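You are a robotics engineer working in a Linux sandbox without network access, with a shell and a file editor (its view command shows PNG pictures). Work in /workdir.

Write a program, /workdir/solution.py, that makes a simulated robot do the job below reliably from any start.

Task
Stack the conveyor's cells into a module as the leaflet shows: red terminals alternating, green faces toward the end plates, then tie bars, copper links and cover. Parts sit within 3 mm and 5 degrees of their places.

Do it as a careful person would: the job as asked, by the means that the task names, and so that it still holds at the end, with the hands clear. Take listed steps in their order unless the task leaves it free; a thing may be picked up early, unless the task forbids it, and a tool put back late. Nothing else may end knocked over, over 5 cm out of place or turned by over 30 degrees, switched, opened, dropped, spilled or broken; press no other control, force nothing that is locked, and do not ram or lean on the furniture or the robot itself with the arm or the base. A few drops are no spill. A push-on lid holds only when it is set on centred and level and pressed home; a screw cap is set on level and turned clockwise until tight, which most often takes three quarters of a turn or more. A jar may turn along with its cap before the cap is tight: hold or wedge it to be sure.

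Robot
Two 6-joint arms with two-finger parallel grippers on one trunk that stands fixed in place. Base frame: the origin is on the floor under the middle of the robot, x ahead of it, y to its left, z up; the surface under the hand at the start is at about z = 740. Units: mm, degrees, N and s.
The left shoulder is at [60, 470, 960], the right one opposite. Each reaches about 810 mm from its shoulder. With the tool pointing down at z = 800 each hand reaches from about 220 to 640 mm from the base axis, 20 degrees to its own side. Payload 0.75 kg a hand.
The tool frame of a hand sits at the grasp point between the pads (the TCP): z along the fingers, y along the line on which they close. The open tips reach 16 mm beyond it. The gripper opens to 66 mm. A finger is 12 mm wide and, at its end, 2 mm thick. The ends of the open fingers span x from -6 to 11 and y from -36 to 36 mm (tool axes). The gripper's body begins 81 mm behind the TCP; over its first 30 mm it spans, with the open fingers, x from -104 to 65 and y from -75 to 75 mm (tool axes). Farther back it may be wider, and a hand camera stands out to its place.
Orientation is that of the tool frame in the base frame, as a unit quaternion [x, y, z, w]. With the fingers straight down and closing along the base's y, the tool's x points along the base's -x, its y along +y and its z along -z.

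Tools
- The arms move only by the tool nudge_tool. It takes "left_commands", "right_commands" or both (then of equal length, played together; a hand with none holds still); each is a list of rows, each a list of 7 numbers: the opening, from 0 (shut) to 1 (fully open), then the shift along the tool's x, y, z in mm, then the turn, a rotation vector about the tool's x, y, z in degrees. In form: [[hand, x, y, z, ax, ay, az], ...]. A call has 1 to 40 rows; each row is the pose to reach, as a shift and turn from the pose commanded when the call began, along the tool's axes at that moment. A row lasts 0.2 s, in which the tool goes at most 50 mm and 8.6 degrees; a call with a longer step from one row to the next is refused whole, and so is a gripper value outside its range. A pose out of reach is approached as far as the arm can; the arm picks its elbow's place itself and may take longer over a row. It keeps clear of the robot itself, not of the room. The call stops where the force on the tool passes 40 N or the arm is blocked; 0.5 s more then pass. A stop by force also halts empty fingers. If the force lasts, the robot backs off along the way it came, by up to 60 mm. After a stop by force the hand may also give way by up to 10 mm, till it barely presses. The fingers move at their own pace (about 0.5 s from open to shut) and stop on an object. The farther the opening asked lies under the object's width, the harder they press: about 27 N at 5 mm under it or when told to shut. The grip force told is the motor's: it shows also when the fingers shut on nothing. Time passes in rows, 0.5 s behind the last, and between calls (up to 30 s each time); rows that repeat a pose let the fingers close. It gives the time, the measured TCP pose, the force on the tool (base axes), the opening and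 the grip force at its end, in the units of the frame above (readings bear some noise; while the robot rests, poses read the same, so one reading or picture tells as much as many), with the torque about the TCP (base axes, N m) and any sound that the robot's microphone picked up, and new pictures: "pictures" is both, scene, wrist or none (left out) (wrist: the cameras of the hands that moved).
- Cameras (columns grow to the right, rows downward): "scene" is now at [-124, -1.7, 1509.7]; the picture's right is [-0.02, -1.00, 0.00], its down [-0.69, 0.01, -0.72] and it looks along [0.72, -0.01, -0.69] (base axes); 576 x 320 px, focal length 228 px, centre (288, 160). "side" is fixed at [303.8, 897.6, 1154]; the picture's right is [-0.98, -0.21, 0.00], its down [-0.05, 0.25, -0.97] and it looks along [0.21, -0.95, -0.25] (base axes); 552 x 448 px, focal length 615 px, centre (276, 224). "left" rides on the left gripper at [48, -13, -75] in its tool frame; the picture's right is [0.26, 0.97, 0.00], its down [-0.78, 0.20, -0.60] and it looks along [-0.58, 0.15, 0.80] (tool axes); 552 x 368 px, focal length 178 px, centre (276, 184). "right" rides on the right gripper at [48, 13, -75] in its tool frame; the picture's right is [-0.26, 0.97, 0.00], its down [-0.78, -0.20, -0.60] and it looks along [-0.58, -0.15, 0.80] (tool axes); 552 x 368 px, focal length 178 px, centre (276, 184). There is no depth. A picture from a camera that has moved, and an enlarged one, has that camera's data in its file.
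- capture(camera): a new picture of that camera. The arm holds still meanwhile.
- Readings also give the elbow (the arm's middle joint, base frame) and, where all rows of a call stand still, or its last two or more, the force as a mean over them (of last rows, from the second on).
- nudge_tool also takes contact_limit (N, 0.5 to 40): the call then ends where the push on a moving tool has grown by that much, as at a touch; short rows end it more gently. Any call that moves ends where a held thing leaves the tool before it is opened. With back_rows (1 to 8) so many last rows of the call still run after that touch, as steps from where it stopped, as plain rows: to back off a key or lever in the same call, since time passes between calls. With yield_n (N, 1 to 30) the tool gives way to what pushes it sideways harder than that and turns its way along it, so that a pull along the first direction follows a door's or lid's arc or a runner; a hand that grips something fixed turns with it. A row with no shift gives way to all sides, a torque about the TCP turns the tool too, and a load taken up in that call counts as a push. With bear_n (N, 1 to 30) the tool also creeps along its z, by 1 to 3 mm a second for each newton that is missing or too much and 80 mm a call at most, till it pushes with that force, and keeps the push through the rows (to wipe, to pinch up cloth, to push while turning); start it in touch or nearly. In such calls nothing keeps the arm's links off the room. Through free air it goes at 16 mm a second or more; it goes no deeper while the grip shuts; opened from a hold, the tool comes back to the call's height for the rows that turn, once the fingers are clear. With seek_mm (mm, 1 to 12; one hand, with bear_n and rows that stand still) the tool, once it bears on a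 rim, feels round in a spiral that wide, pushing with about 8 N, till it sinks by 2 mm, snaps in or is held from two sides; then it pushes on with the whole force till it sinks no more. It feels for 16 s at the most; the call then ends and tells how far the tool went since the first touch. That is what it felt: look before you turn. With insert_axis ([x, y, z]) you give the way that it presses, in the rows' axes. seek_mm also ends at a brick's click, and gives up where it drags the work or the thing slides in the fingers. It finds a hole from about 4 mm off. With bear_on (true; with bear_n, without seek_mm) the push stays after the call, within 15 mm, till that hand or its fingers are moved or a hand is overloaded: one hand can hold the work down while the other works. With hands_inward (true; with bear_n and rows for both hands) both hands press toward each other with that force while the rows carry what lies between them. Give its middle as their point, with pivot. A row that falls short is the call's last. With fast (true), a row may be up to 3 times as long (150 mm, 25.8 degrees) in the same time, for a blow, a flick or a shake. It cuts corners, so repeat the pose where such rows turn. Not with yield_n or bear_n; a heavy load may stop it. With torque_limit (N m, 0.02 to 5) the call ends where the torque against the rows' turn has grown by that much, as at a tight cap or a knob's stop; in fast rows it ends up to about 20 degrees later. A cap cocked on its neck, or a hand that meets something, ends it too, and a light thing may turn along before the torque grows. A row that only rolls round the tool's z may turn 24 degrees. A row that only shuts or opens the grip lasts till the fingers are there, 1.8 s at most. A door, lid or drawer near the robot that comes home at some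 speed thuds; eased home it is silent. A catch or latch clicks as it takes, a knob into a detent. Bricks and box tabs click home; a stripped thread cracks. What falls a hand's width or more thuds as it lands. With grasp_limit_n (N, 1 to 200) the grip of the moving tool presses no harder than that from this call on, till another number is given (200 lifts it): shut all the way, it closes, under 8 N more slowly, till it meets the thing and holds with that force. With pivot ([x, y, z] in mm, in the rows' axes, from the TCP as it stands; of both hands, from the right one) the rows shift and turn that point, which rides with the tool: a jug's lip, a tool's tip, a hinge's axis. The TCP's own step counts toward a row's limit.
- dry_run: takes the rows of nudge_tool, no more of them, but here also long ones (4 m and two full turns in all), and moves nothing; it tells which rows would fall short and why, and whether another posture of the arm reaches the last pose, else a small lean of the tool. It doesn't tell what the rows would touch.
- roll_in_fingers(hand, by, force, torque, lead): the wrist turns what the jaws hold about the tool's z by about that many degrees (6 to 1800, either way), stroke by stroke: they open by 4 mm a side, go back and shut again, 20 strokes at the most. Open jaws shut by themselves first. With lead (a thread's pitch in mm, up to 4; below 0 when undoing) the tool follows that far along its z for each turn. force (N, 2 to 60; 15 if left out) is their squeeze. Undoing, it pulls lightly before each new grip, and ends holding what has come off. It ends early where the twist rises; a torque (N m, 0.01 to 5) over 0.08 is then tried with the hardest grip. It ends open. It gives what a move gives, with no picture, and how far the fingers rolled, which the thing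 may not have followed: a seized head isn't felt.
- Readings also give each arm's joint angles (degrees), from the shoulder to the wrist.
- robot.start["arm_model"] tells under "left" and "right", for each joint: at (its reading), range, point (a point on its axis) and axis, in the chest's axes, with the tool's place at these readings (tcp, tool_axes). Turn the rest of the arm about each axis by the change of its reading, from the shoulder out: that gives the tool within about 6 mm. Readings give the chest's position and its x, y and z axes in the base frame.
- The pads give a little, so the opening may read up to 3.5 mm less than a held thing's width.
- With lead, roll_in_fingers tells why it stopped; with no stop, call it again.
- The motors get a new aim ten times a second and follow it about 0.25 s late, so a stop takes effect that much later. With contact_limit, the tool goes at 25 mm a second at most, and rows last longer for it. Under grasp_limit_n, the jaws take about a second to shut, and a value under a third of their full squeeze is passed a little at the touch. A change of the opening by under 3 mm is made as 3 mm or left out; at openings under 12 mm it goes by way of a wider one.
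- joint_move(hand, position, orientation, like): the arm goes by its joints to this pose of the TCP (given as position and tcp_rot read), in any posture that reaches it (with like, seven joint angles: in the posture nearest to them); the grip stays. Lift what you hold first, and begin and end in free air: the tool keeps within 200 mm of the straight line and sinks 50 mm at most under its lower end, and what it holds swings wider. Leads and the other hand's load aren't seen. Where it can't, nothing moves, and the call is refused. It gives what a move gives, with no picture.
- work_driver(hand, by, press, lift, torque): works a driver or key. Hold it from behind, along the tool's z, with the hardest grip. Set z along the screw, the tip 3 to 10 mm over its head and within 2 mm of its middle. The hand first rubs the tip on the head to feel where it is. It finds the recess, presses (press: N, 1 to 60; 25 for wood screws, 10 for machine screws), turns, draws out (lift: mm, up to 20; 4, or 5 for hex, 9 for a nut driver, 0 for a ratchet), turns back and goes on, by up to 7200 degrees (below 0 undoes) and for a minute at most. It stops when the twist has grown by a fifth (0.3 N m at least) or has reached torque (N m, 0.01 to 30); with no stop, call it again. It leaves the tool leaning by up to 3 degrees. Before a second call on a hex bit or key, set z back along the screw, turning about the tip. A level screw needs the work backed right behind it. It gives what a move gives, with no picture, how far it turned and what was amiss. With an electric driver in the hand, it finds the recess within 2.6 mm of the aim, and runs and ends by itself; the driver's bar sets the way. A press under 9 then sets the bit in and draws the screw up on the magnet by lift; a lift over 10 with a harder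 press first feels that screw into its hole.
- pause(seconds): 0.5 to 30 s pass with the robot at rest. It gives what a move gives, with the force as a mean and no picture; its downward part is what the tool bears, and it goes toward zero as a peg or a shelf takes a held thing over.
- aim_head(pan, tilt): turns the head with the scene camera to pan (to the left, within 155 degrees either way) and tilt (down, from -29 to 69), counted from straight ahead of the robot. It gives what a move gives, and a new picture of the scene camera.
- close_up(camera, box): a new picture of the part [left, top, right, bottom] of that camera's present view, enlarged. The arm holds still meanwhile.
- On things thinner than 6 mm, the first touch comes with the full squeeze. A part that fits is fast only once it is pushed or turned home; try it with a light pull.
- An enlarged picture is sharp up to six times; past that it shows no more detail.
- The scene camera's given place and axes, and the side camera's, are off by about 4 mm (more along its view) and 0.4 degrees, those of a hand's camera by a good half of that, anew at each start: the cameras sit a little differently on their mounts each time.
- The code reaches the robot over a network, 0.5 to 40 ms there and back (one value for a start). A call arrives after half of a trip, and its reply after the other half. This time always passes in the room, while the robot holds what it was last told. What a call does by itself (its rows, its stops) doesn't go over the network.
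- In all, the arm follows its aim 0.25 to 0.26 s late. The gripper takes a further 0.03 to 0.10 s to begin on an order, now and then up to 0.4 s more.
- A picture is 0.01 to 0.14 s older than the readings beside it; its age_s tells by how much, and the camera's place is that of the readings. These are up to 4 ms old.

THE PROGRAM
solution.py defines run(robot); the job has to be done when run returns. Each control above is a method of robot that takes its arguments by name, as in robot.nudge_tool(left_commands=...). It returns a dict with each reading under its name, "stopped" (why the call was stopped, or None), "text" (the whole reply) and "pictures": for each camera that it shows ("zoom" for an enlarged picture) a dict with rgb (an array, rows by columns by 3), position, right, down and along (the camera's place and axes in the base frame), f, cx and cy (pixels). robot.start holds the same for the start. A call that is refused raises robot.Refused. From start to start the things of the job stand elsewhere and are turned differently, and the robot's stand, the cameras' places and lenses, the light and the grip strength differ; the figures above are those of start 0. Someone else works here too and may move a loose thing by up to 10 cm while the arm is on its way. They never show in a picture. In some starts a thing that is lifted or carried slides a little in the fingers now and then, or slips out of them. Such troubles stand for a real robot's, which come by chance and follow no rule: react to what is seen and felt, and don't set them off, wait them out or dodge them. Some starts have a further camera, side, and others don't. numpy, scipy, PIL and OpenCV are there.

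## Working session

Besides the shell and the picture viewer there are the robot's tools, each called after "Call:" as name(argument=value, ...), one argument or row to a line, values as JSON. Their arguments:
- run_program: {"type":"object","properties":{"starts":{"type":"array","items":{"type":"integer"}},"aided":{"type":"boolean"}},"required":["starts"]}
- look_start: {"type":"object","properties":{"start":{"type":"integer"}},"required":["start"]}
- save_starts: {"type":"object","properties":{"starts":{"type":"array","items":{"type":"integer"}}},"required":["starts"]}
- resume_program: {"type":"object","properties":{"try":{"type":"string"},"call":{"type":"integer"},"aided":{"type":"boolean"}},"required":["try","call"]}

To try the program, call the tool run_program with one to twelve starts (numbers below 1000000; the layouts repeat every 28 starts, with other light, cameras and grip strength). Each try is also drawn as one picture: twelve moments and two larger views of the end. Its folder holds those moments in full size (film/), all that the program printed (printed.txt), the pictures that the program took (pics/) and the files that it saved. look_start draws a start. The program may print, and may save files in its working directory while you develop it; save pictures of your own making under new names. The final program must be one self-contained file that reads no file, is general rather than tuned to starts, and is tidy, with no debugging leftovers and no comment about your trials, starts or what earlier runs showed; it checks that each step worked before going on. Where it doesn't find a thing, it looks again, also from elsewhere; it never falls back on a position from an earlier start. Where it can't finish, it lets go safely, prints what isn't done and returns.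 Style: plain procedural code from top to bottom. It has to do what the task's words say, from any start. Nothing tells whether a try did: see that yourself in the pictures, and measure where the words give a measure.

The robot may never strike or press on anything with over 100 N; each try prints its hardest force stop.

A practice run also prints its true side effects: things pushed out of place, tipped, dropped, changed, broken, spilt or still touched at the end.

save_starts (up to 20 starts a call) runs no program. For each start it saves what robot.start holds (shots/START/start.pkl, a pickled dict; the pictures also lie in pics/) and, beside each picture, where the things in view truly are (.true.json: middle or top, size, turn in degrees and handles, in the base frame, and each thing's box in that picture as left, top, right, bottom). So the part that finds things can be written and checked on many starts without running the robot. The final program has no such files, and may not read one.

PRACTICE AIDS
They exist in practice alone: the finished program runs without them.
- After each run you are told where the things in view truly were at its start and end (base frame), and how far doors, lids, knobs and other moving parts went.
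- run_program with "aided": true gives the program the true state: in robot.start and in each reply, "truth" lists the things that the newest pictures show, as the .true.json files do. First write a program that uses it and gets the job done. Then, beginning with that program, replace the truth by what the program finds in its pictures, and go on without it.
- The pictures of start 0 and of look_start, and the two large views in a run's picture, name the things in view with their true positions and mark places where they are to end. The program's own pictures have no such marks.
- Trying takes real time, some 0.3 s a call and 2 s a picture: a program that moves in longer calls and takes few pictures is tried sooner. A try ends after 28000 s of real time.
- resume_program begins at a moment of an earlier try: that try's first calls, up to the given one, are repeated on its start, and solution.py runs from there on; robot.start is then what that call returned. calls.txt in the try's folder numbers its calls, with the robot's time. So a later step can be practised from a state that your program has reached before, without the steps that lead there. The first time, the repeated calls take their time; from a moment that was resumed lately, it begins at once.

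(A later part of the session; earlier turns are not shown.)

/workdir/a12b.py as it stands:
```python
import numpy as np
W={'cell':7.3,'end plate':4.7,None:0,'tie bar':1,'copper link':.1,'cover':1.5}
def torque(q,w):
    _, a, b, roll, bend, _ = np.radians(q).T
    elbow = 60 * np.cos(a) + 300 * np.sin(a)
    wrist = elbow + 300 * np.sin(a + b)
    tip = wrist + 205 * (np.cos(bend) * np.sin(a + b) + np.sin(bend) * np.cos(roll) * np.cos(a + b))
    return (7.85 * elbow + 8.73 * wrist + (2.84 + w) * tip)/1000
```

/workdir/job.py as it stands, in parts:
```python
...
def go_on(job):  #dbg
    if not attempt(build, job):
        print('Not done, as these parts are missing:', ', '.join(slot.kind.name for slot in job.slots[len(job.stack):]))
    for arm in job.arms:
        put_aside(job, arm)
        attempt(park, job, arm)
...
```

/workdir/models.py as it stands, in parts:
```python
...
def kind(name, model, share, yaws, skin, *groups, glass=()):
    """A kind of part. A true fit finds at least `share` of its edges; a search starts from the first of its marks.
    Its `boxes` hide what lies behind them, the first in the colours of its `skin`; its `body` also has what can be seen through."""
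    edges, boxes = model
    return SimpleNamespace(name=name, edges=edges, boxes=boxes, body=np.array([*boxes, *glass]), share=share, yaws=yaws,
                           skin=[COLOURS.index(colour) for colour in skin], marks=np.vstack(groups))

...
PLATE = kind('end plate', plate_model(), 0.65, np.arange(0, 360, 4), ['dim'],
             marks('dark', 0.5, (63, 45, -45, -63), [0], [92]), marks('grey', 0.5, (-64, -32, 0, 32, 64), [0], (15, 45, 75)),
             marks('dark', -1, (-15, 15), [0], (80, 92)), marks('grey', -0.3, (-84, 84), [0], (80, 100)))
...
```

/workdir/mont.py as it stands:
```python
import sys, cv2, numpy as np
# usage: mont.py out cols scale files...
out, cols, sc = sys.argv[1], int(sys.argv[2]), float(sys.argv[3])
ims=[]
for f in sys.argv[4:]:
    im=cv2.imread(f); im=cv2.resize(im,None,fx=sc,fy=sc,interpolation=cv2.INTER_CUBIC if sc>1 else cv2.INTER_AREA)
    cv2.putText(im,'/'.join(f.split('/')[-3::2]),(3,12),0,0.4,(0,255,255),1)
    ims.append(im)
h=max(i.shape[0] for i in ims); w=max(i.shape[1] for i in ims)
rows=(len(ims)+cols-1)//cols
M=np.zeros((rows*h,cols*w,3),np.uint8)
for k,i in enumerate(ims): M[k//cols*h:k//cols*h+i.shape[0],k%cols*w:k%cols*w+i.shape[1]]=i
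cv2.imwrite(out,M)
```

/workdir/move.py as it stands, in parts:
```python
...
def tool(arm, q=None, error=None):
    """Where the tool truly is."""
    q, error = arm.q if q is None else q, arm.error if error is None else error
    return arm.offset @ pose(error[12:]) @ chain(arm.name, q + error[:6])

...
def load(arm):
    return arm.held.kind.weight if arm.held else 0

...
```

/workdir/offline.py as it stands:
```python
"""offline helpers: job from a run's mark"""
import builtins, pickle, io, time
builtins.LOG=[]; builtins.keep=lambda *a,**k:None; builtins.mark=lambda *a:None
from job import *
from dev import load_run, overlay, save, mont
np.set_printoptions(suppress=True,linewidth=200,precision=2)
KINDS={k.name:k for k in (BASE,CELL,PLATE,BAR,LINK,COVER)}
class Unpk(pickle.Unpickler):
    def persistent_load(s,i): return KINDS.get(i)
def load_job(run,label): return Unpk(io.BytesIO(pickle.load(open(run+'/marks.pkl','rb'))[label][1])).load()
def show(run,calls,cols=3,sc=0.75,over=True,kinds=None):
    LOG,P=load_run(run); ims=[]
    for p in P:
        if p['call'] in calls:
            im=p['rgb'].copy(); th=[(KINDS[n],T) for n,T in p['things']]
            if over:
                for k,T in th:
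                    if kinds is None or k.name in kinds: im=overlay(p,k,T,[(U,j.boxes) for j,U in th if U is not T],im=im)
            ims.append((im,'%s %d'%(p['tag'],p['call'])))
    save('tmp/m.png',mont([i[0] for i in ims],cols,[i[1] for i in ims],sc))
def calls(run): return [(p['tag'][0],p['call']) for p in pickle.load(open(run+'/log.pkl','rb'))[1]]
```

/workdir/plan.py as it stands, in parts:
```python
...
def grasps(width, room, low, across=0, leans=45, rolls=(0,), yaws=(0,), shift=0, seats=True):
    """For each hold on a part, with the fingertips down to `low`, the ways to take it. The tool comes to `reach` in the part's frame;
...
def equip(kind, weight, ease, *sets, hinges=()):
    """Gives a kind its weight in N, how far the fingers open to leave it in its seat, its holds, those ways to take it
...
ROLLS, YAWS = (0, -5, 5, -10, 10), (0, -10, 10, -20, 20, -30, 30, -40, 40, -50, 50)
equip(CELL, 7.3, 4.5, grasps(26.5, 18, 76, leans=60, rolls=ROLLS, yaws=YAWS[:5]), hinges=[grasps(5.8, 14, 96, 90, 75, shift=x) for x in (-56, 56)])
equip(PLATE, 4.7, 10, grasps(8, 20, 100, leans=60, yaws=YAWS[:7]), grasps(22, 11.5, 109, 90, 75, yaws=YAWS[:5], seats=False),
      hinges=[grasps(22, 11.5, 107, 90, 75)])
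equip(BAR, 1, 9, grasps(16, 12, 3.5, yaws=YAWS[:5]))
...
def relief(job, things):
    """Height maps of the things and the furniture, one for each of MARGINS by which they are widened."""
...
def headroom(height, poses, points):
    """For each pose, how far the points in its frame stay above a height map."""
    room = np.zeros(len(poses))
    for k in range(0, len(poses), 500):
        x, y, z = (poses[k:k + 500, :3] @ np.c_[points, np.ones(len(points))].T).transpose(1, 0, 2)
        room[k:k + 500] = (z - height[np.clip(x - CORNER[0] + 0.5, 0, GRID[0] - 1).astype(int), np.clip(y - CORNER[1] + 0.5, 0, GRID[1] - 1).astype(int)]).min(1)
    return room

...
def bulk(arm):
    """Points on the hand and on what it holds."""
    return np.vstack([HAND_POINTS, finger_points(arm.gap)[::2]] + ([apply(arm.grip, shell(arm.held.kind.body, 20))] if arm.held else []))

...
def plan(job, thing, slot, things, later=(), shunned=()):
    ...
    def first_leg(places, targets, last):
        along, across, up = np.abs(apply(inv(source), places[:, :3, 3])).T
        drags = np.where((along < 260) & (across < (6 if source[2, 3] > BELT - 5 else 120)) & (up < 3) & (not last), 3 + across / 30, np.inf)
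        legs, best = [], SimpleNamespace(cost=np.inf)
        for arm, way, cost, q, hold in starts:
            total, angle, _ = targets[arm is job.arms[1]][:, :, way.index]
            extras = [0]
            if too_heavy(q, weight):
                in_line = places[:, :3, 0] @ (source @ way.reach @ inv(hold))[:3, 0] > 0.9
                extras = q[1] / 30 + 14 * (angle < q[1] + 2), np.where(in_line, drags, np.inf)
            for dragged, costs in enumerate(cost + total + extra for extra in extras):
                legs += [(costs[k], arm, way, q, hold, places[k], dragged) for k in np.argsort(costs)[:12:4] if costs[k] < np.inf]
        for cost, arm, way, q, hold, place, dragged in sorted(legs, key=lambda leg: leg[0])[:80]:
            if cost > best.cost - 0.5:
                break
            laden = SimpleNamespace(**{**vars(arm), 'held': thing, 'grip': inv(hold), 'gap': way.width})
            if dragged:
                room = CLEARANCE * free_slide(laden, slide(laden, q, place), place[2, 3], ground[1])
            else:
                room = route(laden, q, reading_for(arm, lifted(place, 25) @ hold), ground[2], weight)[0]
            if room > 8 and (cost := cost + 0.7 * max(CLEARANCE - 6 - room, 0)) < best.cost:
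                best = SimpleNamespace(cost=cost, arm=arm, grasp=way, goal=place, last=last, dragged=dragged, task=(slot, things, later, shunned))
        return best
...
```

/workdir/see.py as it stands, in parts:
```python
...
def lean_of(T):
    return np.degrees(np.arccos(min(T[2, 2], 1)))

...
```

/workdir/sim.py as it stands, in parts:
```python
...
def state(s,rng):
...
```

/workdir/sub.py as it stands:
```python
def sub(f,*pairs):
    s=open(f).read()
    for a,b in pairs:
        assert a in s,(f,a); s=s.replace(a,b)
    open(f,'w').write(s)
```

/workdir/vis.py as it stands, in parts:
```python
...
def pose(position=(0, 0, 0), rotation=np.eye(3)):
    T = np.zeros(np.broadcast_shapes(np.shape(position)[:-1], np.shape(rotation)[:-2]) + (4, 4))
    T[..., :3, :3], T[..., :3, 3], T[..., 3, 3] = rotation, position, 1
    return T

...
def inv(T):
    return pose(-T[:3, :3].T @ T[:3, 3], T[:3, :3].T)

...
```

```bash
cd /workdir && cat sim.py simall.sh a35.py; cat tmp/sAll.txt | head -80
```

```text
"""kinematic simulation of go_on on surveyed states: sim.py start[:seed]..."""
import sys, os, contextlib, traceback
from offline import *
import job as J, find as F, hand as H, plan as PL, move as M
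from a12b import torque
MODS=(J,F,H,PL,M)
def patch(name,f):
    for m in MODS:
        if hasattr(m,name): setattr(m,name,f)
def state(s,rng):
    for pre,label in (('027','seen'),('025','seen'),('022','end'),('024','s0')):
        if os.path.exists('runs/%s_start%s'%(pre,s)):
            job=load_job('runs/%s_start%s'%(pre,s),label); break
    for t in job.things:
        t.failures=[]; t.merit=1; t.moved=False; t.green=bool(t.green)
        if t.kind is CELL: t.pose[2,3]=BELT
    job.robot=SimpleNamespace(Refused=KeyboardInterrupt); job.lost=[]; job.misses=[]; job.searched=True; job.greens=2; job.slots=slots(job); job.stack=[]
    job.conveyor=job.furniture[0][1][0]; job.furniture.append((pose(),np.array([ROBOT_DECK])))
    cells=loose(job,CELL); row = [cell.pose[1, 3] for cell in cells]
    lanes = [cell.pose @ pose((x, 0, 0), turn(yaw * Z)) for cell in cells for x in range(-75, 76, 25) for yaw in (0, 180)]
    job.lanes = np.array([lane for lane in lanes if min(row) - 5 < lane[1, 3] < max(row) + 5])
    if pre=='022': job.table[0,0]=-193
    for a in job.arms:
        a.error=rng.normal(size=15)*np.r_[.7,.6,.6,1.6,1,1.6,0,0,0,0,0,0,4,4,2]; a.true=SAG+PLAY*rng.normal(size=6)*0.4; a.limit=rng.uniform(11.4,12.2)
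        a.offset=pose(); a.q=reading_for(a,park_pose(a)); a.parked=True; a.held=None; a.gap=66; a.bias=SAG.copy(); a.adrift=False
    job.floor=None; job.sliding=False; job.rng=rng; job.calls=0; job.rows=0; job.worst=99; job.reply={'left_force':0,'right_force':0,'left_finger_force':0,'right_finger_force':0}
    return job
def note(job,reply=None):
    for arm in job.arms:
        if arm.held: arm.held.pose=tool(arm)@arm.grip
def send(job,arm,commands):
    commands=np.array(commands); noise=job.rng.normal(size=6)*JITTER*0.8; job.calls+=1+len(commands)//40; job.rows+=len(commands); path=[]
    sag=centres(SimpleNamespace(**{**vars(arm),'bias':arm.true}),commands)-commands
    for c,s in zip(commands,sag):
        q=np.clip(arm.q,c-s+noise-PLAY,c-s+noise+PLAY)
        if q[1]<arm.q[1] and torque(q*[1,0,1,1,1,1]+[0,arm.q[1],0,0,0,0],load(arm))>arm.limit and not job.sliding: q[1]=arm.q[1]
        if arm.held and job.floor is not None:
            below=job.floor-(tool(arm,q)@arm.grip)[2,3]
            if below>0: q[1]+=below/slopes(arm)[2,1]
        arm.q=q; path.append(q)
    if strain(np.array(path)).max()>6: print('STRAIN',np.array(path)[strain(np.array(path)).argmax()].round())
    if len(commands)>12 and job.floor is None:
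        height=relief(job,apart_from(job.things,arm.held))[0]; T=tool(arm,np.array(path))
        room=headroom(height,T,np.vstack([HAND_POINTS,finger_points(arm.gap)[::2]]))
        if arm.held: room=np.minimum(room,headroom(height,T,apply(arm.grip,shell(arm.held.kind.body,20))))
        if arm.held and arm.held.kind.hinges: F_=T@arm.grip; print('CARRY',arm.held.kind.name[0],len(F_),'room %.0f'%room[3:-4].min(),'tilt %.0f'%max(map(lean_of,F_)),(F_[::3,2,3]-TABLE).round().astype(int).tolist())
        if room[3:-4].min()<0: print('HIT',room.round().tolist())
    note(job)
def jump(job,arm,q): arm.q=q.copy(); arm.adrift=False; return True
def set_gap(job,arm,gap): arm.opening=gap/66; arm.gap=gap if gap else job.width; job.calls+=1
def sight(job,arm,thing): arm.gap=arm.opening*66; thing.pose=moved(thing.pose,job.rng.normal(size=6)*(1.2,1.2,0.3,0,0,0.3)); return True
def sight_held(job,arm,pic):
    if job.askew is not None: arm.grip=arm.gripped=job.askew; job.askew=None; note(job)
    if job.rng.random()<0.05: arm.grip=inv(tool(arm))@lifted(arm.held.pose,-4); note(job)
    return True
real=dict(set_down=H.set_down,take=H.take,lower=H.lower,insert=H.insert)
def take(job,arm,thing,grasp): job.askew=inv(grasp.reach) if thing.kind is PLATE and not grasp.seats and job.rng.random()<.7 else None; job.width=grasp.width; job.floor=None; arm.gap=grasp.gap; real['take'](job,arm,thing,grasp)
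def set_down(job,arm,goal,dragged=False):
    job.sliding=dragged; real['set_down'](job,arm,goal,dragged)
def lower(job,arm,goal):
    job.floor=goal[2,3]; job.sliding=False
    try: return real['lower'](job,arm,goal)
    finally: job.floor=None
def sight_module(job,arm,mates,points): job.floor=job.seat
def insert(job,arm,slot,seat):
    job.seat=seat[2,3]
    try: real['insert'](job,arm,slot,seat)
    finally: job.floor=None
def search(job):
    job.searched=True
    for t in job.lost: t.pose=upright(t.pose,level_under(job,t.pose))
    job.things+=job.lost; job.lost=[]
for n,f in dict(set_down=set_down,note=note,send=send,jump=jump,set_gap=set_gap,sight=sight,sight_held=sight_held,take=take,lower=lower,insert=insert,sight_module=sight_module,
                search=search,inspect=lambda *a:True,wrist_picture=lambda *a:None).items(): patch(n,f)
J.LAST=20
if __name__=='__main__':
  for arg in sys.argv[1:]:
    s,seed=(arg+':0').split(':')[:2]; job=state(s,np.random.default_rng(int(seed)*100+int(s)))
    t0=time.time(); buf=io.StringIO(); LOG.clear()
    with contextlib.redirect_stdout(buf):
        try: J.go_on(job)
        except Exception: traceback.print_exc(file=buf); print('EXC')
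    open('tmp/sim%s.txt'%arg,'w').write(buf.getvalue()); out=[]; n_=0
    for l in buf.getvalue().splitlines():
        if l.startswith('PLAN'):
            n_+=1; w=l.split(); n='C' if 'cell' in l else 'P' if 'plate' in l else 'B' if 'bar' in l else 'K' if 'link' in l else 'V'; last=n+':'+' '.join(w[1:5])
            if int(w[2][1:])>19 or 'DRAG' in l: out.append(last)
        elif l.startswith(('NO','Not','EXC','carry:','set_down:','park:','give_up','lower:','HIT','STRAIN')): out.append('<%s> %s'%(last,l[:50]))
    print('**',arg,'%.0fs'%(time.time()-t0),len(job.stack),'legs',n_,'calls',job.calls,' | '.join(out)[:900],flush=True)
#!/bin/sh
# simall.sh "seeds" "starts"
A=""; B=""; n=0
for seed in $1; do for s in ${2:-0 1 4 5 6 7 8 9 10 11 12 13 14 15 16 17 18 19 21 22 23 24 25 26}; do n=$((n+1)); if [ $((n%2)) = 0 ]; then A="$A $s:$seed"; else B="$B $s:$seed"; fi; done; done
python3 sim.py $A > tmp/sA.txt 2>&1 & python3 sim.py $B > tmp/sB.txt 2>&1; wait
cat tmp/sA.txt tmp/sB.txt | sort -t' ' -k2 -V > tmp/sAll.txt
import sys; sys.argv=sys.argv[:1]+sys.argv[1:]
from sim import *
import sim
s,seed=(sys.argv[1]+':0').split(':')[:2]; job=state(s,np.random.default_rng(int(seed)*100+int(s)))
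with contextlib.redirect_stdout(io.StringIO()): J.go_on(job)
slot=job.slots[len(job.stack)]; print([a.error[:6].round(1) for a in job.arms])
R=PL.route
def rt(*a):
    r=R(*a); print('(%s %.0f q%.0f>%.0f)'%(a[0].name[0],r[0],a[1][1],a[2][1]),end=' '); return r
PL.route=rt
for t in loose(job,slot.kind):
    print(t.pose[:3,3],t.green); leg=PL.plan(job,t,slot,job.things); print(leg.cost)
    g=relief(job,apart_from(job.things,t))
    for arm in job.arms:
        ways=t.kind.grasps; re=t.pose@np.array([w.reach for w in ways]); c=trouble(arm,re,np.array([w.gap for w in ways]),g)
        print(arm.name,(c<np.inf).sum(),[(round(lean_of(w.hold@pose(rotation=DOWN))),w.yaw,round(reading_for(arm,r)[1]),round(k+w.cost)) for w,r,k in zip(ways,re,c) if k<np.inf][:8])
** 0:1 16s 20 legs 31 calls 605 
** 0:2 18s 20 legs 30 calls 607 
** 1:1 16s 20 legs 29 calls 541 
** 1:2 18s 20 legs 29 calls 505 
** 4:1 34s 20 legs 28 calls 507 K:r c21 L8 q35>50(121,-251,0) | P:l c44 L60xa10 q51H>56H(-139,-41,0) | <P:l c44 L60xa10 q51H>56H(-139,-41,0)> carry: there is no way on for the end plate as it  | P:l c42 L60xa10 q51H>56H(-139,-41,0)
** 4:2 35s 20 legs 28 calls 585 K:l c20 L8 q55>37(-159,139,0) | P:l c55 L53xa20 q50H>43(-139,19,0) | <P:l c55 L53xa20 q50H>43(-139,19,0)> carry: there is no way on for the end plate as it  | P:l c45 L53xa10 q53H>43(-139,19,0) | <P:l c45 L53xa10 q53H>43(-139,19,0)> carry: there is no free way for the hand | P:l c49 L60xa10 q52H>45(-139,19,0) | <P:l c49 L60xa10 q52H>45(-139,19,0)> carry: there is no way on for the end plate as it  | P:l c47 L53xa10 q53H>43(-139,19,0)
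** 5:1 16s 20 legs 30 calls 563 
** 5:2 21s 20 legs 30 calls 597 
** 6:1 14s 20 legs 25 calls 519 P:r c40 L45xa20 q51H>56H(142,-182,0)
** 6:2 13s 20 legs 25 calls 493 P:r c36 L60xa10 q48H>42(-96,-453,0)
** 7:1 17s 20 legs 29 calls 566 P:l c24 L45a20 q48H>53H(-138,-103,0)
** 7:2 20s 20 legs 30 calls 586 P:l c24 L45a20 q48H>54H(-138,-103,0)
** 8:1 14s 20 legs 30 calls 598 P:r c20 L52xa10 q56H>61H(122,-227,0) | <P:r c20 L52xa10 q56H>61H(122,-227,0)> carry: there is no way on for the end plate as it  | P:r c22 L52xa10 q56H>61H(122,-227,0) | <P:r c22 L52xa10 q56H>61H(122,-227,0)> carry: there is no way on for the end plate as it  | P:r c24 L52xa10 q55H>61H(122,-227,0)
** 8:2 17s 20 legs 32 calls 612 <P:r c19 L52xa10 q56H>60H(122,-227,0)> carry: there is no way on for the end plate as it  | P:r c21 L52xa10 q55H>60H(122,-227,0) | <P:r c21 L52xa10 q55H>60H(122,-227,0)> carry: there is no way on for the end plate as it  | P:r c23 L52xa10 q55H>60H(122,-227,0) | <P:r c23 L52xa10 q55H>60H(122,-227,0)> carry: there is no way on for the end plate as it  | P:r c25 L52xa10 q54H>60H(122,-227,0) | <P:r c25 L52xa10 q54H>60H(122,-227,0)> carry: there is no way on for the end plate as it  | P:r c43 L53xa20 q53H>60H(122,-227,0)
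** 9:1 16s 20 legs 31 calls 622 P:r c28 L60a20 q57H>61H(181,-46,0)
** 9:2 18s 20 legs 31 calls 567 P:r c29 L60a20 q58H>63H(181,-46,0)
** 10:1 16s 20 legs 28 calls 546 
** 10:2 16s 20 legs 28 calls 525 
** 11:1 23s 20 legs 32 calls 598 P:r c30 L45xa10 q46H>11(-100,-232,0)
** 11:2 20s 20 legs 31 calls 619 P:r c30 L38x q50H>9(-100,-232,0)
** 12:1 35s 20 legs 35 calls 642 C:l c31 L45a21 q53H>63H(-159,92,0) | V:r c50 L53xa40 q64>35(-98,-418,0)
** 12:2 14s 7 legs 13 calls 235 <C:r c8 L15a5 q46H>54Ht11/42> NO PLAN cell [599.35  18.83 790.  ] | <C:r c8 L15a5 q46H>54Ht11/42> Not done, as these parts are missing: cell, cell, 
** 13:1 30s 20 legs 26 calls 491 P:r c40 L45x q56H>32(66,-522,0)
** 13:2 33s 20 legs 26 calls 487 P:r c30 L60xa10 q58H>64H(126,-522,0) | <P:r c30 L60xa10 q58H>64H(126,-522,0)> carry: there is no way on for the end plate as it  | <C:l c9 L30 q22>58Ht8/40> HIT [14.0, 25.0, 25.0, 25.0, 25.0, 25.0, 25.0, 25.
** 14:1 16s 20 legs 30 calls 521 
** 14:2 15s 20 legs 29 calls 535 
** 15:1 18s 20 legs 28 calls 502 P:r c25 L60a10 q60H>64H(181,-49,0)
** 15:2 14s 20 legs 28 calls 544 P:r c22 L52a10 q61H>65H(200,-139,0)
** 16:1 20s 20 legs 31 calls 629 
** 16:2 18s 20 legs 31 calls 572 
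** 17:1 14s 20 legs 28 calls 522 P:r c34 L52a30 q59H>62H(182,-127,0)
** 17:2 14s 20 legs 29 calls 563 P:r c34 L52a30 q59H>62H(182,-127,0)
** 18:1 16s 20 legs 30 calls 549 P:r c23 L60a10 q56H>60H(181,-52,0)
** 18:2 13s 9 legs 17 calls 326 <C:l c10 L37 q41>59Ht11/41> NO PLAN end plate [594.78 -86.16 740.  ] | <C:l c10 L37 q41>59Ht11/41> Not done, as these parts are missing: end plate, t
** 19:1 21s 20 legs 32 calls 571 P:r c25 L60a10 q61H>64H(141,16,0)
** 19:2 21s 20 legs 32 calls 617 P:r c25 L60a10 q61H>65H(141,46,0)
** 21:1 24s 20 legs 31 calls 583 P:r c42 L60xa20 q59H>62(61,-511,0) | <P:r c42 L60xa20 q59H>62(61,-511,0)> carry: there is no way on for the end plate as it  | P:r c20 L45 q55H>58H(161,-31,0)
** 21:2 24s 20 legs 31 calls 559 P:r c37 L60a30 q62H>65H(181,-61,0)
** 22:1 19s 20 legs 30 calls 595 C:l c20 L37a14 q51H>59H(-139,90,0)
** 22:2 19s 20 legs 30 calls 561 C:l c20 L37a14 q49H>57H(-139,90,0)
** 23:1 23s 20 legs 32 calls 572 P:r c20 L52a10 q55H>58H(181,-115,0)
** 23:2 18s 20 legs 31 calls 562 P:r c21 L52a10 q57H>60H(161,5,0)
** 24:1 16s 20 legs 30 calls 549 P:r c28 L60a20 q60H>63H(181,-79,0)
** 24:2 18s 20 legs 30 calls 543 P:r c28 L60a20 q59H>63H(181,-49,0)
** 25:1 26s 20 legs 32 calls 588 P:r c20 L45a10 q56H>59H(181,-127,0)
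** 25:2 22s 20 legs 32 calls 580 P:r c20 L45a10 q55H>58H(181,-67,0)
** 26:1 28s 20 legs 31 calls 610 P:r c28 L60a20 q61H>64H(141,-141,0) | C:l c24 L45a11 q49H>53H(-139,99,0)
** 26:2 23s 20 legs 31 calls 619 P:r c28 L60a20 q60H>64H(141,-141,0) | C:l c24 L45a10 q52H>61H(-139,69,0)
```

```bash
cd /workdir && mkdir -p bak10a && cp vis.py models.py arm.py see.py move.py plan.py hand.py find.py job.py sim.py bak10a/ && grep -n -E "PLAN|ANEW|no way|prepare|FAILED" tmp/sim8:1.txt | head -30; grep -n -E "PLAN|ANEW|no way|prepare|FAILED" tmp/sim18:2.txt | head -40;  grep -n -E "PLAN|ANEW|no way|prepare|FAILED" tmp/sim12:2.txt | head -40; cat offline.py | head -60
```

```text
1:PLAN r c11 L45x q40>42(122,-227,0) end plate [ 642.97 -249.86  740.  ]
12:PLAN r c4 L8 q46>28 end plate [ 579.85 -365.07  740.  ]
33:  prepare end plate 33.7 19.7
34:PLAN r c20 L52xa10 q56H>61H(122,-227,0) end plate [653.72 -42.14 740.  ]
39:carry: there is no way on for the end plate as it lies in the fingers
40:FAILED
46:  prepare end plate 31.3 21.7
47:PLAN r c22 L52xa10 q56H>61H(122,-227,0) end plate [654.55 -41.87 740.78]
52:carry: there is no way on for the end plate as it lies in the fingers
53:FAILED
59:  prepare end plate 31.3 23.6
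60:PLAN r c24 L52xa10 q55H>61H(122,-227,0) end plate [653.01 -43.92 741.27]
71:  prepare end plate 5.8 None
72:  prepare tie bar 4.4 None
73:  prepare tie bar 4.4 None
74:  prepare copper link 5.2 None
75:  prepare copper link 7.1 None
76:  prepare copper link 6.7 None
77:  prepare copper link 5.2 None
78:  prepare copper link 6.2 None
79:  prepare copper link 6.2 None
80:  prepare copper link 5.2 None
81:  prepare cover 4.4 None
82:PLAN l c10 L8 q15>48H(-139,103,0) cell [336.27 168.27 790.  ]
94:PLAN r c5 L15 q30>43Ht11/63 cell [318.24 -31.65 740.  ]
111:PLAN l c10 L8 q24>48H(-139,103,0) cell [408.87 168.55 790.  ]
123:PLAN r c5 L15 q30>29t11/87 cell [317.68 -32.67 740.  ]
140:PLAN l c10 L30 q30>56H(-19,73,24) cell [480.28 168.71 790.  ]
152:PLAN r c6 L8 q42H>45Ht11/58 cell [439.03 -64.64 764.  ]
169:PLAN l c10 L30 q15>56H(-19,73,24) cell [337.   334.49 790.  ]
1:PLAN r c12 L37x q47H>51(-39,8,24) end plate [ 658.87 -239.05  740.  ]
12:PLAN r c4 L8 q23>26 end plate [ 409.63 -183.72  764.  ]
28:  prepare end plate inf inf
29:  prepare tie bar 4.4 None
30:  prepare tie bar 4.4 None
31:  prepare copper link 6.4 None
32:  prepare copper link 9.3 8.6
33:  prepare copper link 4.4 None
34:  prepare copper link 5.4 None
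35:  prepare copper link 4.4 None
36:  prepare copper link 4.4 None
37:  prepare copper link 4.4 None
38:  prepare cover 4.4 None
39:PLAN l c10 L15 q17>53H(-139,98,0) cell [329.03 116.2  790.  ]
51:PLAN r c4 L8 q34>26t11/96 cell [311.22 -91.79 740.  ]
68:PLAN l c10 L15 q26>53H(-139,98,0) cell [401.62 116.34 790.  ]
80:PLAN r c4 L8 q34>36t11/77 cell [310.61 -92.11 740.  ]
97:PLAN l c11 L15 q37H>53H(-139,98,0) cell [473.38 116.48 790.  ]
109:PLAN r c4 L8 q34>31t11/86 cell [310.41 -91.84 740.  ]
127:PLAN l c10 L15 q1>53H(-139,98,0) cell [329.87 282.18 790.  ]
139:PLAN r c4 L8 q34>43Ht11/65 cell [310.67 -91.97 740.  ]
156:PLAN l c10 L15 q12>53H(-139,98,0) cell [401.69 282.25 790.  ]
168:PLAN r c4 L8 q34>37Ht11/75 cell [311.26 -91.44 740.  ]
185:PLAN l c11 L15 q36H>53H(-139,98,0) cell [545.42 282.29 790.  ]
197:PLAN r c4 L8 q27>41Ht11/68 cell [310.01 -91.72 740.  ]
214:PLAN l c13 L15a5 q48H>53H(-139,98,0) cell [545.43 116.57 790.  ]
226:PLAN r c4 L8 q34>46Ht11/60 cell [312.04 -92.43 740.  ]
243:PLAN l c10 L37 q41>59Ht11/41 cell [473.19 282.18 790.  ]
265:NO PLAN end plate [594.78 -86.16 740.  ]
1:PLAN r c10 L30x q38>34(-17,-507,0) end plate [ 665.08 -398.58  740.  ]
12:PLAN r c4 L8 q39>30 end plate [ 487.08 -794.89  740.  ]
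28:  prepare end plate 19.5 19.5
29:  prepare tie bar 4.4 None
30:  prepare tie bar 4.4 None
31:  prepare copper link 4.4 None
32:  prepare copper link 4.4 None
33:  prepare copper link 4.4 None
34:  prepare copper link 6.1 None
35:  prepare copper link 10.5 10.5
36:  prepare copper link 4.4 None
37:  prepare copper link 4.4 None
38:  prepare cover inf inf
39:PLAN r c6 L23 q39H>47Ht11/57 cell [384.19  17.93 790.  ]
55:PLAN r c11 L30 q46H>53H(21,33,24) cell [455.5   18.11 790.  ]
66:PLAN r c6 L15 q35H>43Ht11/64 cell [ 527.41 -256.98  764.  ]
82:PLAN l c10 L8 q18>36H(-122,332,50) cell [385.08 184.25 790.  ]
94:PLAN r c7 L23 q43H>52Ht11/48 cell [382.61  44.42 790.  ]
111:PLAN l c9 L8 q33>40H(-123,307,50) cell [456.64 184.67 790.  ]
123:PLAN r c6 L15 q43H>47Ht11/55 cell [383.49  20.45 790.  ]
140:PLAN r c15 L45a11 q49H>54H(-17,-477,0) cell [526.99  18.28 790.  ]
151:PLAN r c6 L15 q44H>50Ht11/49 cell [ 489.08 -764.69  740.  ]
167:PLAN l c17 L15a10 q44H>53H(-122,332,50) cell [600.14 185.24 790.  ]
179:PLAN r c8 L15a5 q46H>54Ht11/42 cell [382.41  44.78 790.  ]
196:NO PLAN cell [599.35  18.83 790.  ]
"""offline helpers: job from a run's mark"""
import builtins, pickle, io, time
builtins.LOG=[]; builtins.keep=lambda *a,**k:None; builtins.mark=lambda *a:None
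from job import *
from dev import load_run, overlay, save, mont
np.set_printoptions(suppress=True,linewidth=200,precision=2)
KINDS={k.name:k for k in (BASE,CELL,PLATE,BAR,LINK,COVER)}
class Unpk(pickle.Unpickler):
    def persistent_load(s,i): return KINDS.get(i)
def load_job(run,label): return Unpk(io.BytesIO(pickle.load(open(run+'/marks.pkl','rb'))[label][1])).load()
def show(run,calls,cols=3,sc=0.75,over=True,kinds=None):
    LOG,P=load_run(run); ims=[]
    for p in P:
        if p['call'] in calls:
            im=p['rgb'].copy(); th=[(KINDS[n],T) for n,T in p['things']]
            if over:
                for k,T in th:
                    if kinds is None or k.name in kinds: im=overlay(p,k,T,[(U,j.boxes) for j,U in th if U is not T],im=im)
            ims.append((im,'%s %d'%(p['tag'],p['call'])))
    save('tmp/m.png',mont([i[0] for i in ims],cols,[i[1] for i in ims],sc))
def calls(run): return [(p['tag'][0],p['call']) for p in pickle.load(open(run+'/log.pkl','rb'))[1]]
```

```bash
cd /workdir && python3 - <<'E'
import json,glob
for s in (8,18,12,4,13,21):
    f=sorted(glob.glob('shots/%d/pics/*scene*.true.json'%s))[0]
    d=json.load(open(f)); 
    print(s,[(t.get('name'),t.get('middle'),t.get('turn')) for t in (d if isinstance(d,list) else d.get('things',d)) if 'plate' in str(t.get('name')) or 'base' in str(t.get('name')) or 'fixture' in str(t.get('name'))])
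E
ls shots/8 shots/8/pics
```

```text
8 [('eared end plate', None, None), ('eared end plate', None, None)]
18 [('eared end plate', None, None), ('eared end plate', None, None)]
12 [('eared end plate', None, None), ('eared end plate', None, None)]
4 [('eared end plate', None, None), ('eared end plate', None, None)]
13 [('eared end plate', None, None), ('eared end plate', None, None)]
21 [('eared end plate', None, None), ('eared end plate', None, None)]
shots/8:
pics
start.pkl

shots/8/pics:
000_left.json
000_left.png
000_left.true.json
000_right.json
000_right.png
000_right.true.json
000_scene.json
000_scene.png
000_scene.true.json
000_side.json
000_side.png
000_side.true.json
```

```bash
cd /workdir && cat > a36.py <<'E'
"""diagnose first 'no way on' / NO PLAN in a sim"""
import sys
from sim import *
import sim
s,seed=(sys.argv[1]+':0').split(':')[:2]; job=state(s,np.random.default_rng(int(seed)*100+int(s)))
P=J.plan; so=sys.stdout
class Stop(BaseException): pass
def pl(job,thing,slot,things,later=(),shunned=()):
    leg=P(job,thing,slot,things,later,shunned)
    held=any(a.held is thing for a in job.arms)
    if leg.cost==np.inf and (held or len(sys.argv)>2 and thing.kind.name.startswith(sys.argv[2])):
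        sys.stdout=so
        print(thing.kind.name,thing.pose[:3,3],'base',job.base.pose[:3,3],'yaw',np.degrees(np.arctan2(thing.pose[1,0],thing.pose[0,0])),'later',len(later),[(a.name,a.q.round()) for a in job.arms if a.held])
        R,FS,SL=PL.route,PL.free_slide,PL.slide
        def rt(*a):
            r=R(*a); print('(%s %.0f q%.0f>%.0f %s)'%(a[0].name[0],r[0],a[1][1],a[2][1],((tool(a[0],a[2])@a[0].grip)[:2,3]-job.base.pose[:2,3]).round()),end=' '); return r
        def fs(arm,path,level,height):
            poses=tool(arm,path[2:]); feet=poses@arm.grip
            print('[drag tilt %.1f room %.0f to %s]'%(np.degrees(np.arccos(feet[:,2,2].min())),headroom(height, pose(np.outer(level + 9 - feet[:, 2, 3], Z)) @ poses, bulk(arm)).min(),(feet[-1,:2,3]-job.base.pose[:2,3]).round()),end=' ')
            return FS(arm,path,level,height)
        PL.route=rt; PL.free_slide=fs
        P(job,thing,slot,things,later,shunned); print()
        pickle.dump((job.things,job.furniture),open('tmp/state.pkl','wb'))
        h=relief(job,job.things)[0]; im=cv2.applyColorMap(np.clip((h-740)*2,0,255).astype(np.uint8),cv2.COLORMAP_JET)[100:900,200:1700][::-1,::-1]
        cv2.imwrite('tmp/m.png',im)
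        raise Stop
    return leg
J.plan=pl
try:
    with contextlib.redirect_stdout(io.StringIO()): J.go_on(job)
except Stop: pass
E
python3 a36.py 8:1; cp tmp/m.png tmp/m8.png; python3 a36.py 18:2 end; cp tmp/m.png tmp/m18.png; python3 a36.py 12:2 cell; cp tmp/m.png tmp/m12.png;  python3 a36.py 4:1; cp tmp/m.png tmp/m4.png; python3 mont.py tmp/m.png 2 0.5 tmp/m8.png tmp/m18.png tmp/m12.png tmp/m4.png
```

```text
end plate [653.92 -42.74 764.62] base [ 458.73 -138.76  740.  ] yaw 100.57344086401561 later 9 [('right', array([  41.,   56.,   44.,  -31.,   33., -142.]))]
(r -120 q56>48 [ 121. -197.]) (r -92 q56>21 [-178. -407.]) (r -92 q56>20 [-178. -347.]) 
end plate [594.78 -86.16 740.  ] base [ 450.89 -191.49  740.  ] yaw 96.44701487880943 later 0 []
(r -127 q60>30 [ -0. 117.]) (r -109 q59>31 [ -0. 117.]) (r -84 q55>31 [ -0. 117.]) (r -103 q59>32 [ -0. 117.]) (r -130 q55>32 [ -0. 117.]) (r -inf q55>31 [ -0. 117.]) (r -inf q60>30 [ -0. 117.]) (r -inf q55>32 [ -0. 117.]) (r -inf q53>30 [ -0. 117.]) (r -9 q51>31 [ -0. 117.]) (r -inf q59>31 [ -0. 117.]) (r -inf q52>31 [ -0. 117.]) (r -168 q59>32 [ -0. 117.]) 
cell [599.35  18.83 790.  ] base [ 506.7  -288.65  740.  ] yaw 90.40596141550043 later 0 []
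(l -inf q56>26 [-123.  307.]) (l -inf q55>26 [-123.  307.]) (l -inf q58>26 [-123.  307.]) (l -inf q53>26 [-123.  307.]) 
end plate [646.07  81.68 766.17] base [457.64 -41.57 740.  ] yaw 84.60362032892567 later 0 [('left', array([ 39.,  51.,  59., -50.,  26.,  61.]))]
```

View /workdir/tmp/m.png

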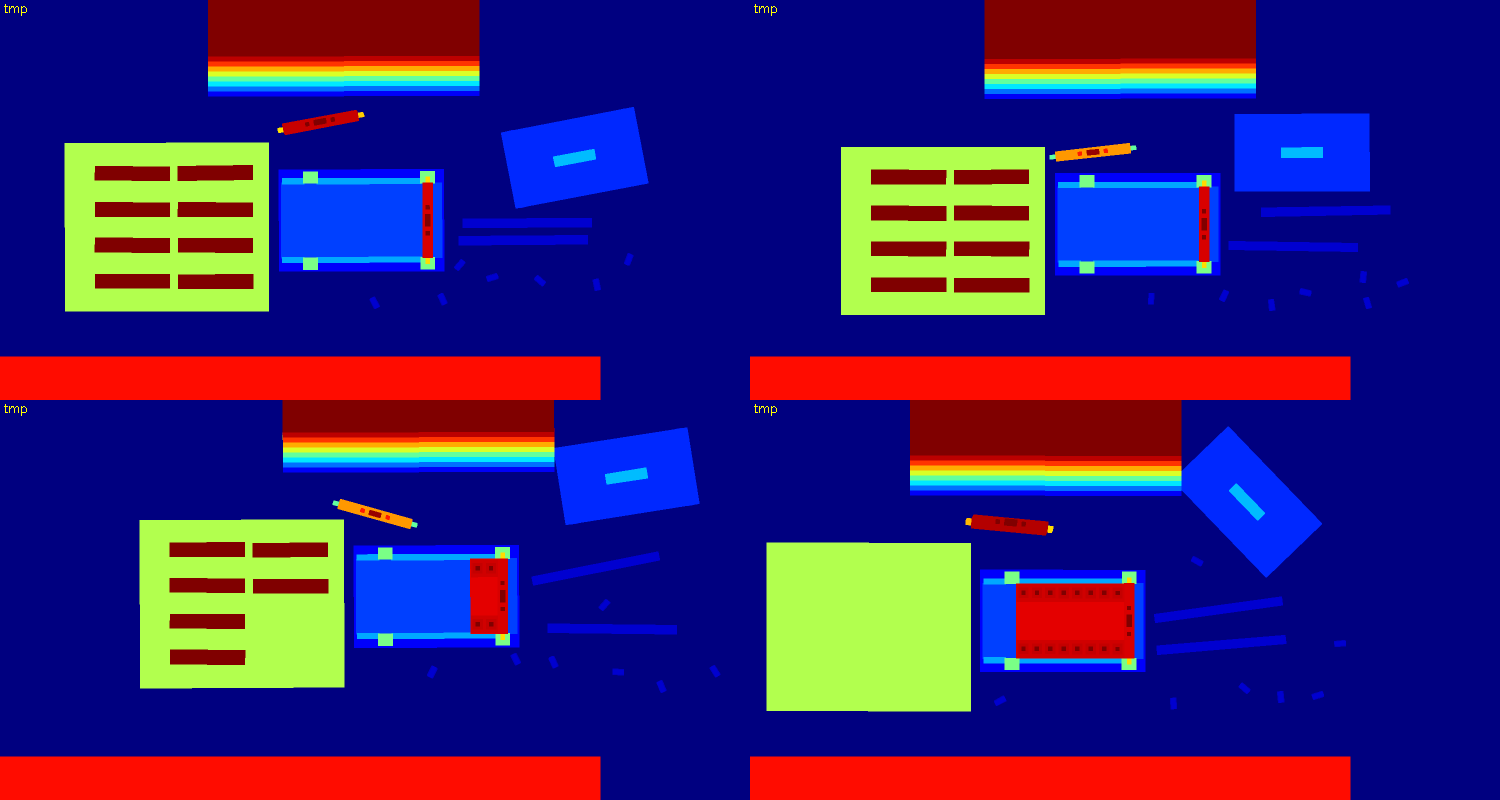

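```bash
cd /workdir && cat sub.py && python3 - <<'E'
from sub import sub
sub('plan.py',
("equip(PLATE, 4.7, 10, grasps(8, 20, 100, leans=60, yaws=YAWS[:7]), grasps(22, 11.5, 109, 90, 75, yaws=YAWS[:5], seats=False),\n      hinges=[grasps(22, 11.5, 107, 90, 75)])",
 "equip(PLATE, 4.7, 10, grasps(8, 20, 100, leans=60, rolls=YAWS[:5], yaws=YAWS[:9]), grasps(22, 11.5, 109, 90, 75, seats=False), hinges=[grasps(22, 11.5, 107, 90, 75)])"),
("for k in np.argsort(costs)[:12:4] if","for k in np.argsort(costs)[:max(12, 200 // len(starts)):4] if"))
E
cat > a37.py <<'E'
from offline import *
from collections import Counter
c=Counter()
for w in PLATE.grasps:
    if w.seats:
        R=(w.reach@inv(w.hold))[:3,:3]; c[(round(lean_of(w.reach@inv(w.hold))),w.yaw)]+=1
print(len(PLATE.grasps),sorted(c.items()))
E
python3 a37.py; ./simall.sh "1 2" "4 6 8 11 13 18 21 17"; cat tmp/sAll.txt
```

```text
def sub(f,*pairs):
    s=open(f).read()
    for a,b in pairs:
        assert a in s,(f,a); s=s.replace(a,b)
    open(f,'w').write(s)
1556 [((0, 0), 34), ((0, 10), 68), ((0, 20), 68), ((0, 30), 68), ((0, 40), 68), ((10, 0), 68), ((10, 10), 136), ((10, 20), 136), ((10, 30), 136), ((10, 40), 136), ((20, 0), 68), ((20, 10), 136), ((20, 20), 136), ((20, 30), 136), ((20, 40), 120)]
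** 4:1 39s 20 legs 25 calls 480 P:l c76 L53a36 q51H>30(-139,19,0)
** 4:2 38s 20 legs 25 calls 532 K:l c20 L8 q55>37(-159,139,0) | P:l c85 L60a41 q52H>32(-139,19,0)
** 6:1 20s 20 legs 25 calls 474 P:r c29 DRAGL60a20 q64H>53H(142,-152,0)
** 6:2 15s 20 legs 25 calls 511 P:r c25 DRAGL38x q59H>32(142,-152,0)
** 8:1 18s 20 legs 29 calls 580 P:r c33 DRAGL53x q60H>36(201,-136,0)
** 8:2 15s 20 legs 29 calls 580 P:r c33 DRAGL53x q60H>36(201,-136,0)
** 11:1 31s 20 legs 32 calls 581 P:r c30 L38x q47H>23(120,-232,0)
** 11:2 24s 20 legs 31 calls 619 P:r c30 L38x q50H>9(-100,-232,0)
** 13:1 35s 20 legs 27 calls 510 P:r c36 DRAGL45x q56H>45H(142,-71,0)
** 13:2 34s 20 legs 27 calls 505 P:r c34 DRAGL45x q56H>46H(142,-71,0)
** 17:1 15s 20 legs 27 calls 478 P:r c29 DRAGL60a20 q64H>54H(142,-97,0)
** 17:2 17s 20 legs 29 calls 554 P:r c30 DRAGL60a20 q64H>55H(141,-67,0)
** 18:1 21s 20 legs 29 calls 545 P:r c15 DRAGL30x q51H>33(141,-52,0)
** 18:2 22s 20 legs 28 calls 534 P:r c45 L30a28 q47H>34
** 21:1 25s 20 legs 30 calls 551 P:r c40 L52a32 q60H>65H(181,-31,0)
** 21:2 26s 20 legs 31 calls 559 P:r c37 L60a30 q62H>65H(181,-61,0)
```

```bash
cd /workdir && for r in runs/02[4-9]_* runs/03[0-2]_*; do echo $r $(grep -h "PLAN.*end plate" $r/out.txt | awk '{print $2,$3,$4,$5,"|"}' | tr '\n' ' '); done 2>/dev/null | cut -c1-260; grep -E "PLAN|prepare end" tmp/sim4:1.txt | grep -E "plate|link" | head
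```

```text
runs/024_start0 r c13 L37x q50H>53H(147,-476,0) | r c6 L15 q40>31 | r c14 L45x q49H>55H(147,-476,0) | r c6 L15 q40>39 |
runs/024_start3 r c6 L15a10 q44>26 | r c12 L45x q45H>49(128,-197,0) | r c4 L8 q44>43 |
runs/024_start4 r c13 L45x q51H>54(67,-489,0) | r c4 L8 q25>39 |
runs/024_start5 r c11 L45x q39>31(-173,27,0) | r c4 L8 q5>22 | r c11 L30x q48H>53(28,-452,0) | r c4 L8 q33>43 |
runs/025_start10
runs/025_start11
runs/025_start14
runs/025_start16
runs/025_start17
runs/025_start18
runs/025_start20
runs/025_start22
runs/025_start23
runs/025_start25
runs/025_start8
runs/025_start9
runs/026_start15 r c12 L37 q49H>55(10,-49,24) | r c4 L8 q30>29 | r c4 L8 q35>20 | r c24 L60a10 q61H>65H(189,-140,0) |
runs/026_start6 r c16 L52xa10 q49H>52H(128,-183,0) | r c5 L8 q41>33 | r c4 L8 q3>33 | r c4 L8 q6>24 | r c5 L0 q4>28 | r c5 L0 q5>28 | r c44 L45a30 q58H>61H(147,-3,0) |
runs/026_start8 r c10 L37x q41>38(110,-227,0) | r c4 L8 q43>28 | r c5 L0 q36>24 | r c5 L15 q44>16 | r c17 L60x q58H>61H(110,-227,0) |
runs/026_start9 r c11 L45x q38>22(-90,-468,0) | r c4 L8 q15>17 | r c5 L0 q10>21 | r c5 L15 q20>13 | r c29 L60a20 q59H>64H(187,-46,0) | r c10 L37x q40>19(-90,-468,0) |
runs/027_start11 r c9 L45 q44>8 | r c29 L52xa10 q46H>32(-177,-471,0) | r c4 L8 q4>43 | r c4 L8 q-0>43 | r c24 L30a10 q47H>58H(123,-262,0) | r c15 L0x q44>1(-177,-471,0) | r c25 L30a10 q47H>52H(164,-112,0) | r c25 L30a10 q48H>58H(123,-262,0) | r c11 L15 q41>39 
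runs/027_start12 r c10 L37x q34>9(-112,-418,0) | r c4 L8 q16>29 |
runs/027_start4 r c14 L52x q50H>54H(147,-251,0) | r c5 L8 q45>30 | l c18 L60xa10 q50H>55H(-173,-41,0) | l c30 L52xa10 q50H>9(22,306,50) | l c4 L8 q25>42 | l c5 L0 q36>47H | l c11 L0 q43>47H | l c17 L37xa10 q40>25(-121,306,50) |
runs/027_start5 r c11 L45x q40>31(-173,23,0) | r c4 L8 q11>22 | r c14 L37xa10 q50H>55(28,-397,0) | r c4 L8 q29>44 | l c11 L23xa10 q38>22(-121,307,50) | l c15 L15x q42>36(-121,307,50) | l c10 L30x q38>22(-121,307,50) | l c11 L23x q40>22(-121,307,50) | l c10 L37
runs/028_start0
runs/029_start11 r c9 L45 q44>8 | r c30 L38x q50H>10(-94,-232,0) | r c4 L8 q8>43 |
runs/029_start13 r c13 L45x q54H>58H(109,-194,0) | r c5 L0 q46>34 |
runs/029_start4 l c14 L52x q54H>60H(-33,-40,24) | r c4 L8 q45>39 |
runs/029_start5 r c11 L45x q40>31(-173,23,0) | r c4 L8 q11>22 | r c14 L45a10 q50H>54(28,-457,0) | r c4 L8 q29>44 |
runs/030_start32 r c13 L52x q50H>53(71,-491,0) | r c4 L8 q34>30 | l c43 L53xa20 q48H>54H(-150,-41,0) | l c6 L30 q39>33 |
runs/030_start39 r c9 L45 q44>8 | r c30 L38x q50H>10(-92,-232,0) | r c30 L37xa10 q51H>-1(-92,-202,0) | r c9 L8 q37>-0(-171,-473,0) |
runs/030_start6 r c13 L45x q54H>60H(-153,55,0) | r c4 L8 q31>33 | r c4 L8 q24>25 | r c27 L60a20 q60H>63H(188,-153,0) | r c12 L30x q41H>46(-173,55,0) | l c5 L15 q36>48H |
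runs/030_start7 r c11 L45x q40>27(31,-193,0) | r c4 L8 q23>32 | l c34 L53a10 q49H>57H(-169,-134,0) | r c7 L30 q24>53H |
runs/031_start12 r c10 L37x q34>9(-112,-418,0) | r c4 L8 q16>29 | r c16 L60a10 q55H>58(-11,-477,0) | r c4 L8 q39>36 |
runs/031_start2 r c4 L8 q46>20 | r c14 L60 q52H>57(146,-143,0) | r c4 L8 q43>37 |
runs/031_start20 r c4 L8 q44>22 | r c4 L8 q-3>22 | r c16 L45xa10 q44H>48(128,-240,0) | r c4 L8 q45>44 | r c5 L15 q3>31 |
runs/031_start22 r c9 L23x q41>2(-173,-450,0) | r c4 L8 q7>30 | r c15 L52x q46H>56H(107,-210,0) | r c5 L0 q46>49H |
runs/032_start29 r c13 L37x q51H>54(-30,-36,24) | r c4 L8 q31>29 | r c17 L37xa10 q50H>54(49,-337,0) | r c5 L15 q26>49H |
runs/032_start36 r c10 L37x q41>42(130,-227,0) | r c4 L8 q48>28 | r c41 L53xa20 q54H>61H(110,-197,0) | r c63 L53xa20 q54H>57H(210,43,0) | r c85 L53xa30 q54H>57H(210,43,0) |
runs/032_start38 r c11 L30x q50H>53H(108,-497,0) | r c4 L8 q48>29 | r c19 L52xa10 q55H>62H(88,-497,0) |
runs/032_start42 r c12 L37x q47H>53(29,-539,0) | r c4 L8 q29>25 | r c18 L45x q49H>55(9,-539,0) | r c4 L8 q27>43 |
runs/032_start44 r c14 L37x q50H>54H(128,-188,0) | r c6 L15a10 q40>39 | r c16 L52x q48H>58H(128,-188,0) | r c7 L15 q41>47H |
runs/032_start47 r c12 L30x q49H>53(-33,12,24) | r c4 L8 q27>31 |
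runs/032_start51 r c11 L30x q43H>50(128,-204,0) | r c4 L8 q47>27 | r c21 L45a10 q56H>59H(187,-54,0) |
runs/032_start55 r c13 L30x q53H>58H(23,-528,0) | r c4 L8 q36>33 | r c23 L60xa10 q53H>59H(123,-529,0) | r c7 L37 q39>38 |
PLAN r c13 L52x q49H>55(81,-491,0) end plate [ 669.74 -133.81  740.  ]
PLAN r c4 L8 q36>39 end plate [ 537.85 -532.63  740.  ]
  prepare end plate 91.1 inf
PLAN l c19 L8 q55>37(-159,139,0) copper link [300.61 -52.02 740.  ]
PLAN l c76 L53a36 q51H>30(-139,19,0) end plate [648.85  81.27 740.  ]
PLAN l c4 L8 q42>43 end plate [318.67 -20.19 740.  ]
PLAN l c11 L30a10 q59>49 copper link [ 295.74 -137.49  740.  ]
PLAN r c8 L30 q22>52 copper link [ 292.38 -247.63  740.  ]
PLAN r c10 L15 q61>51 copper link [297.65  99.27 740.  ]
PLAN r c6 L8 q19>46 copper link [ 322.96 -389.32  740.  ]
```

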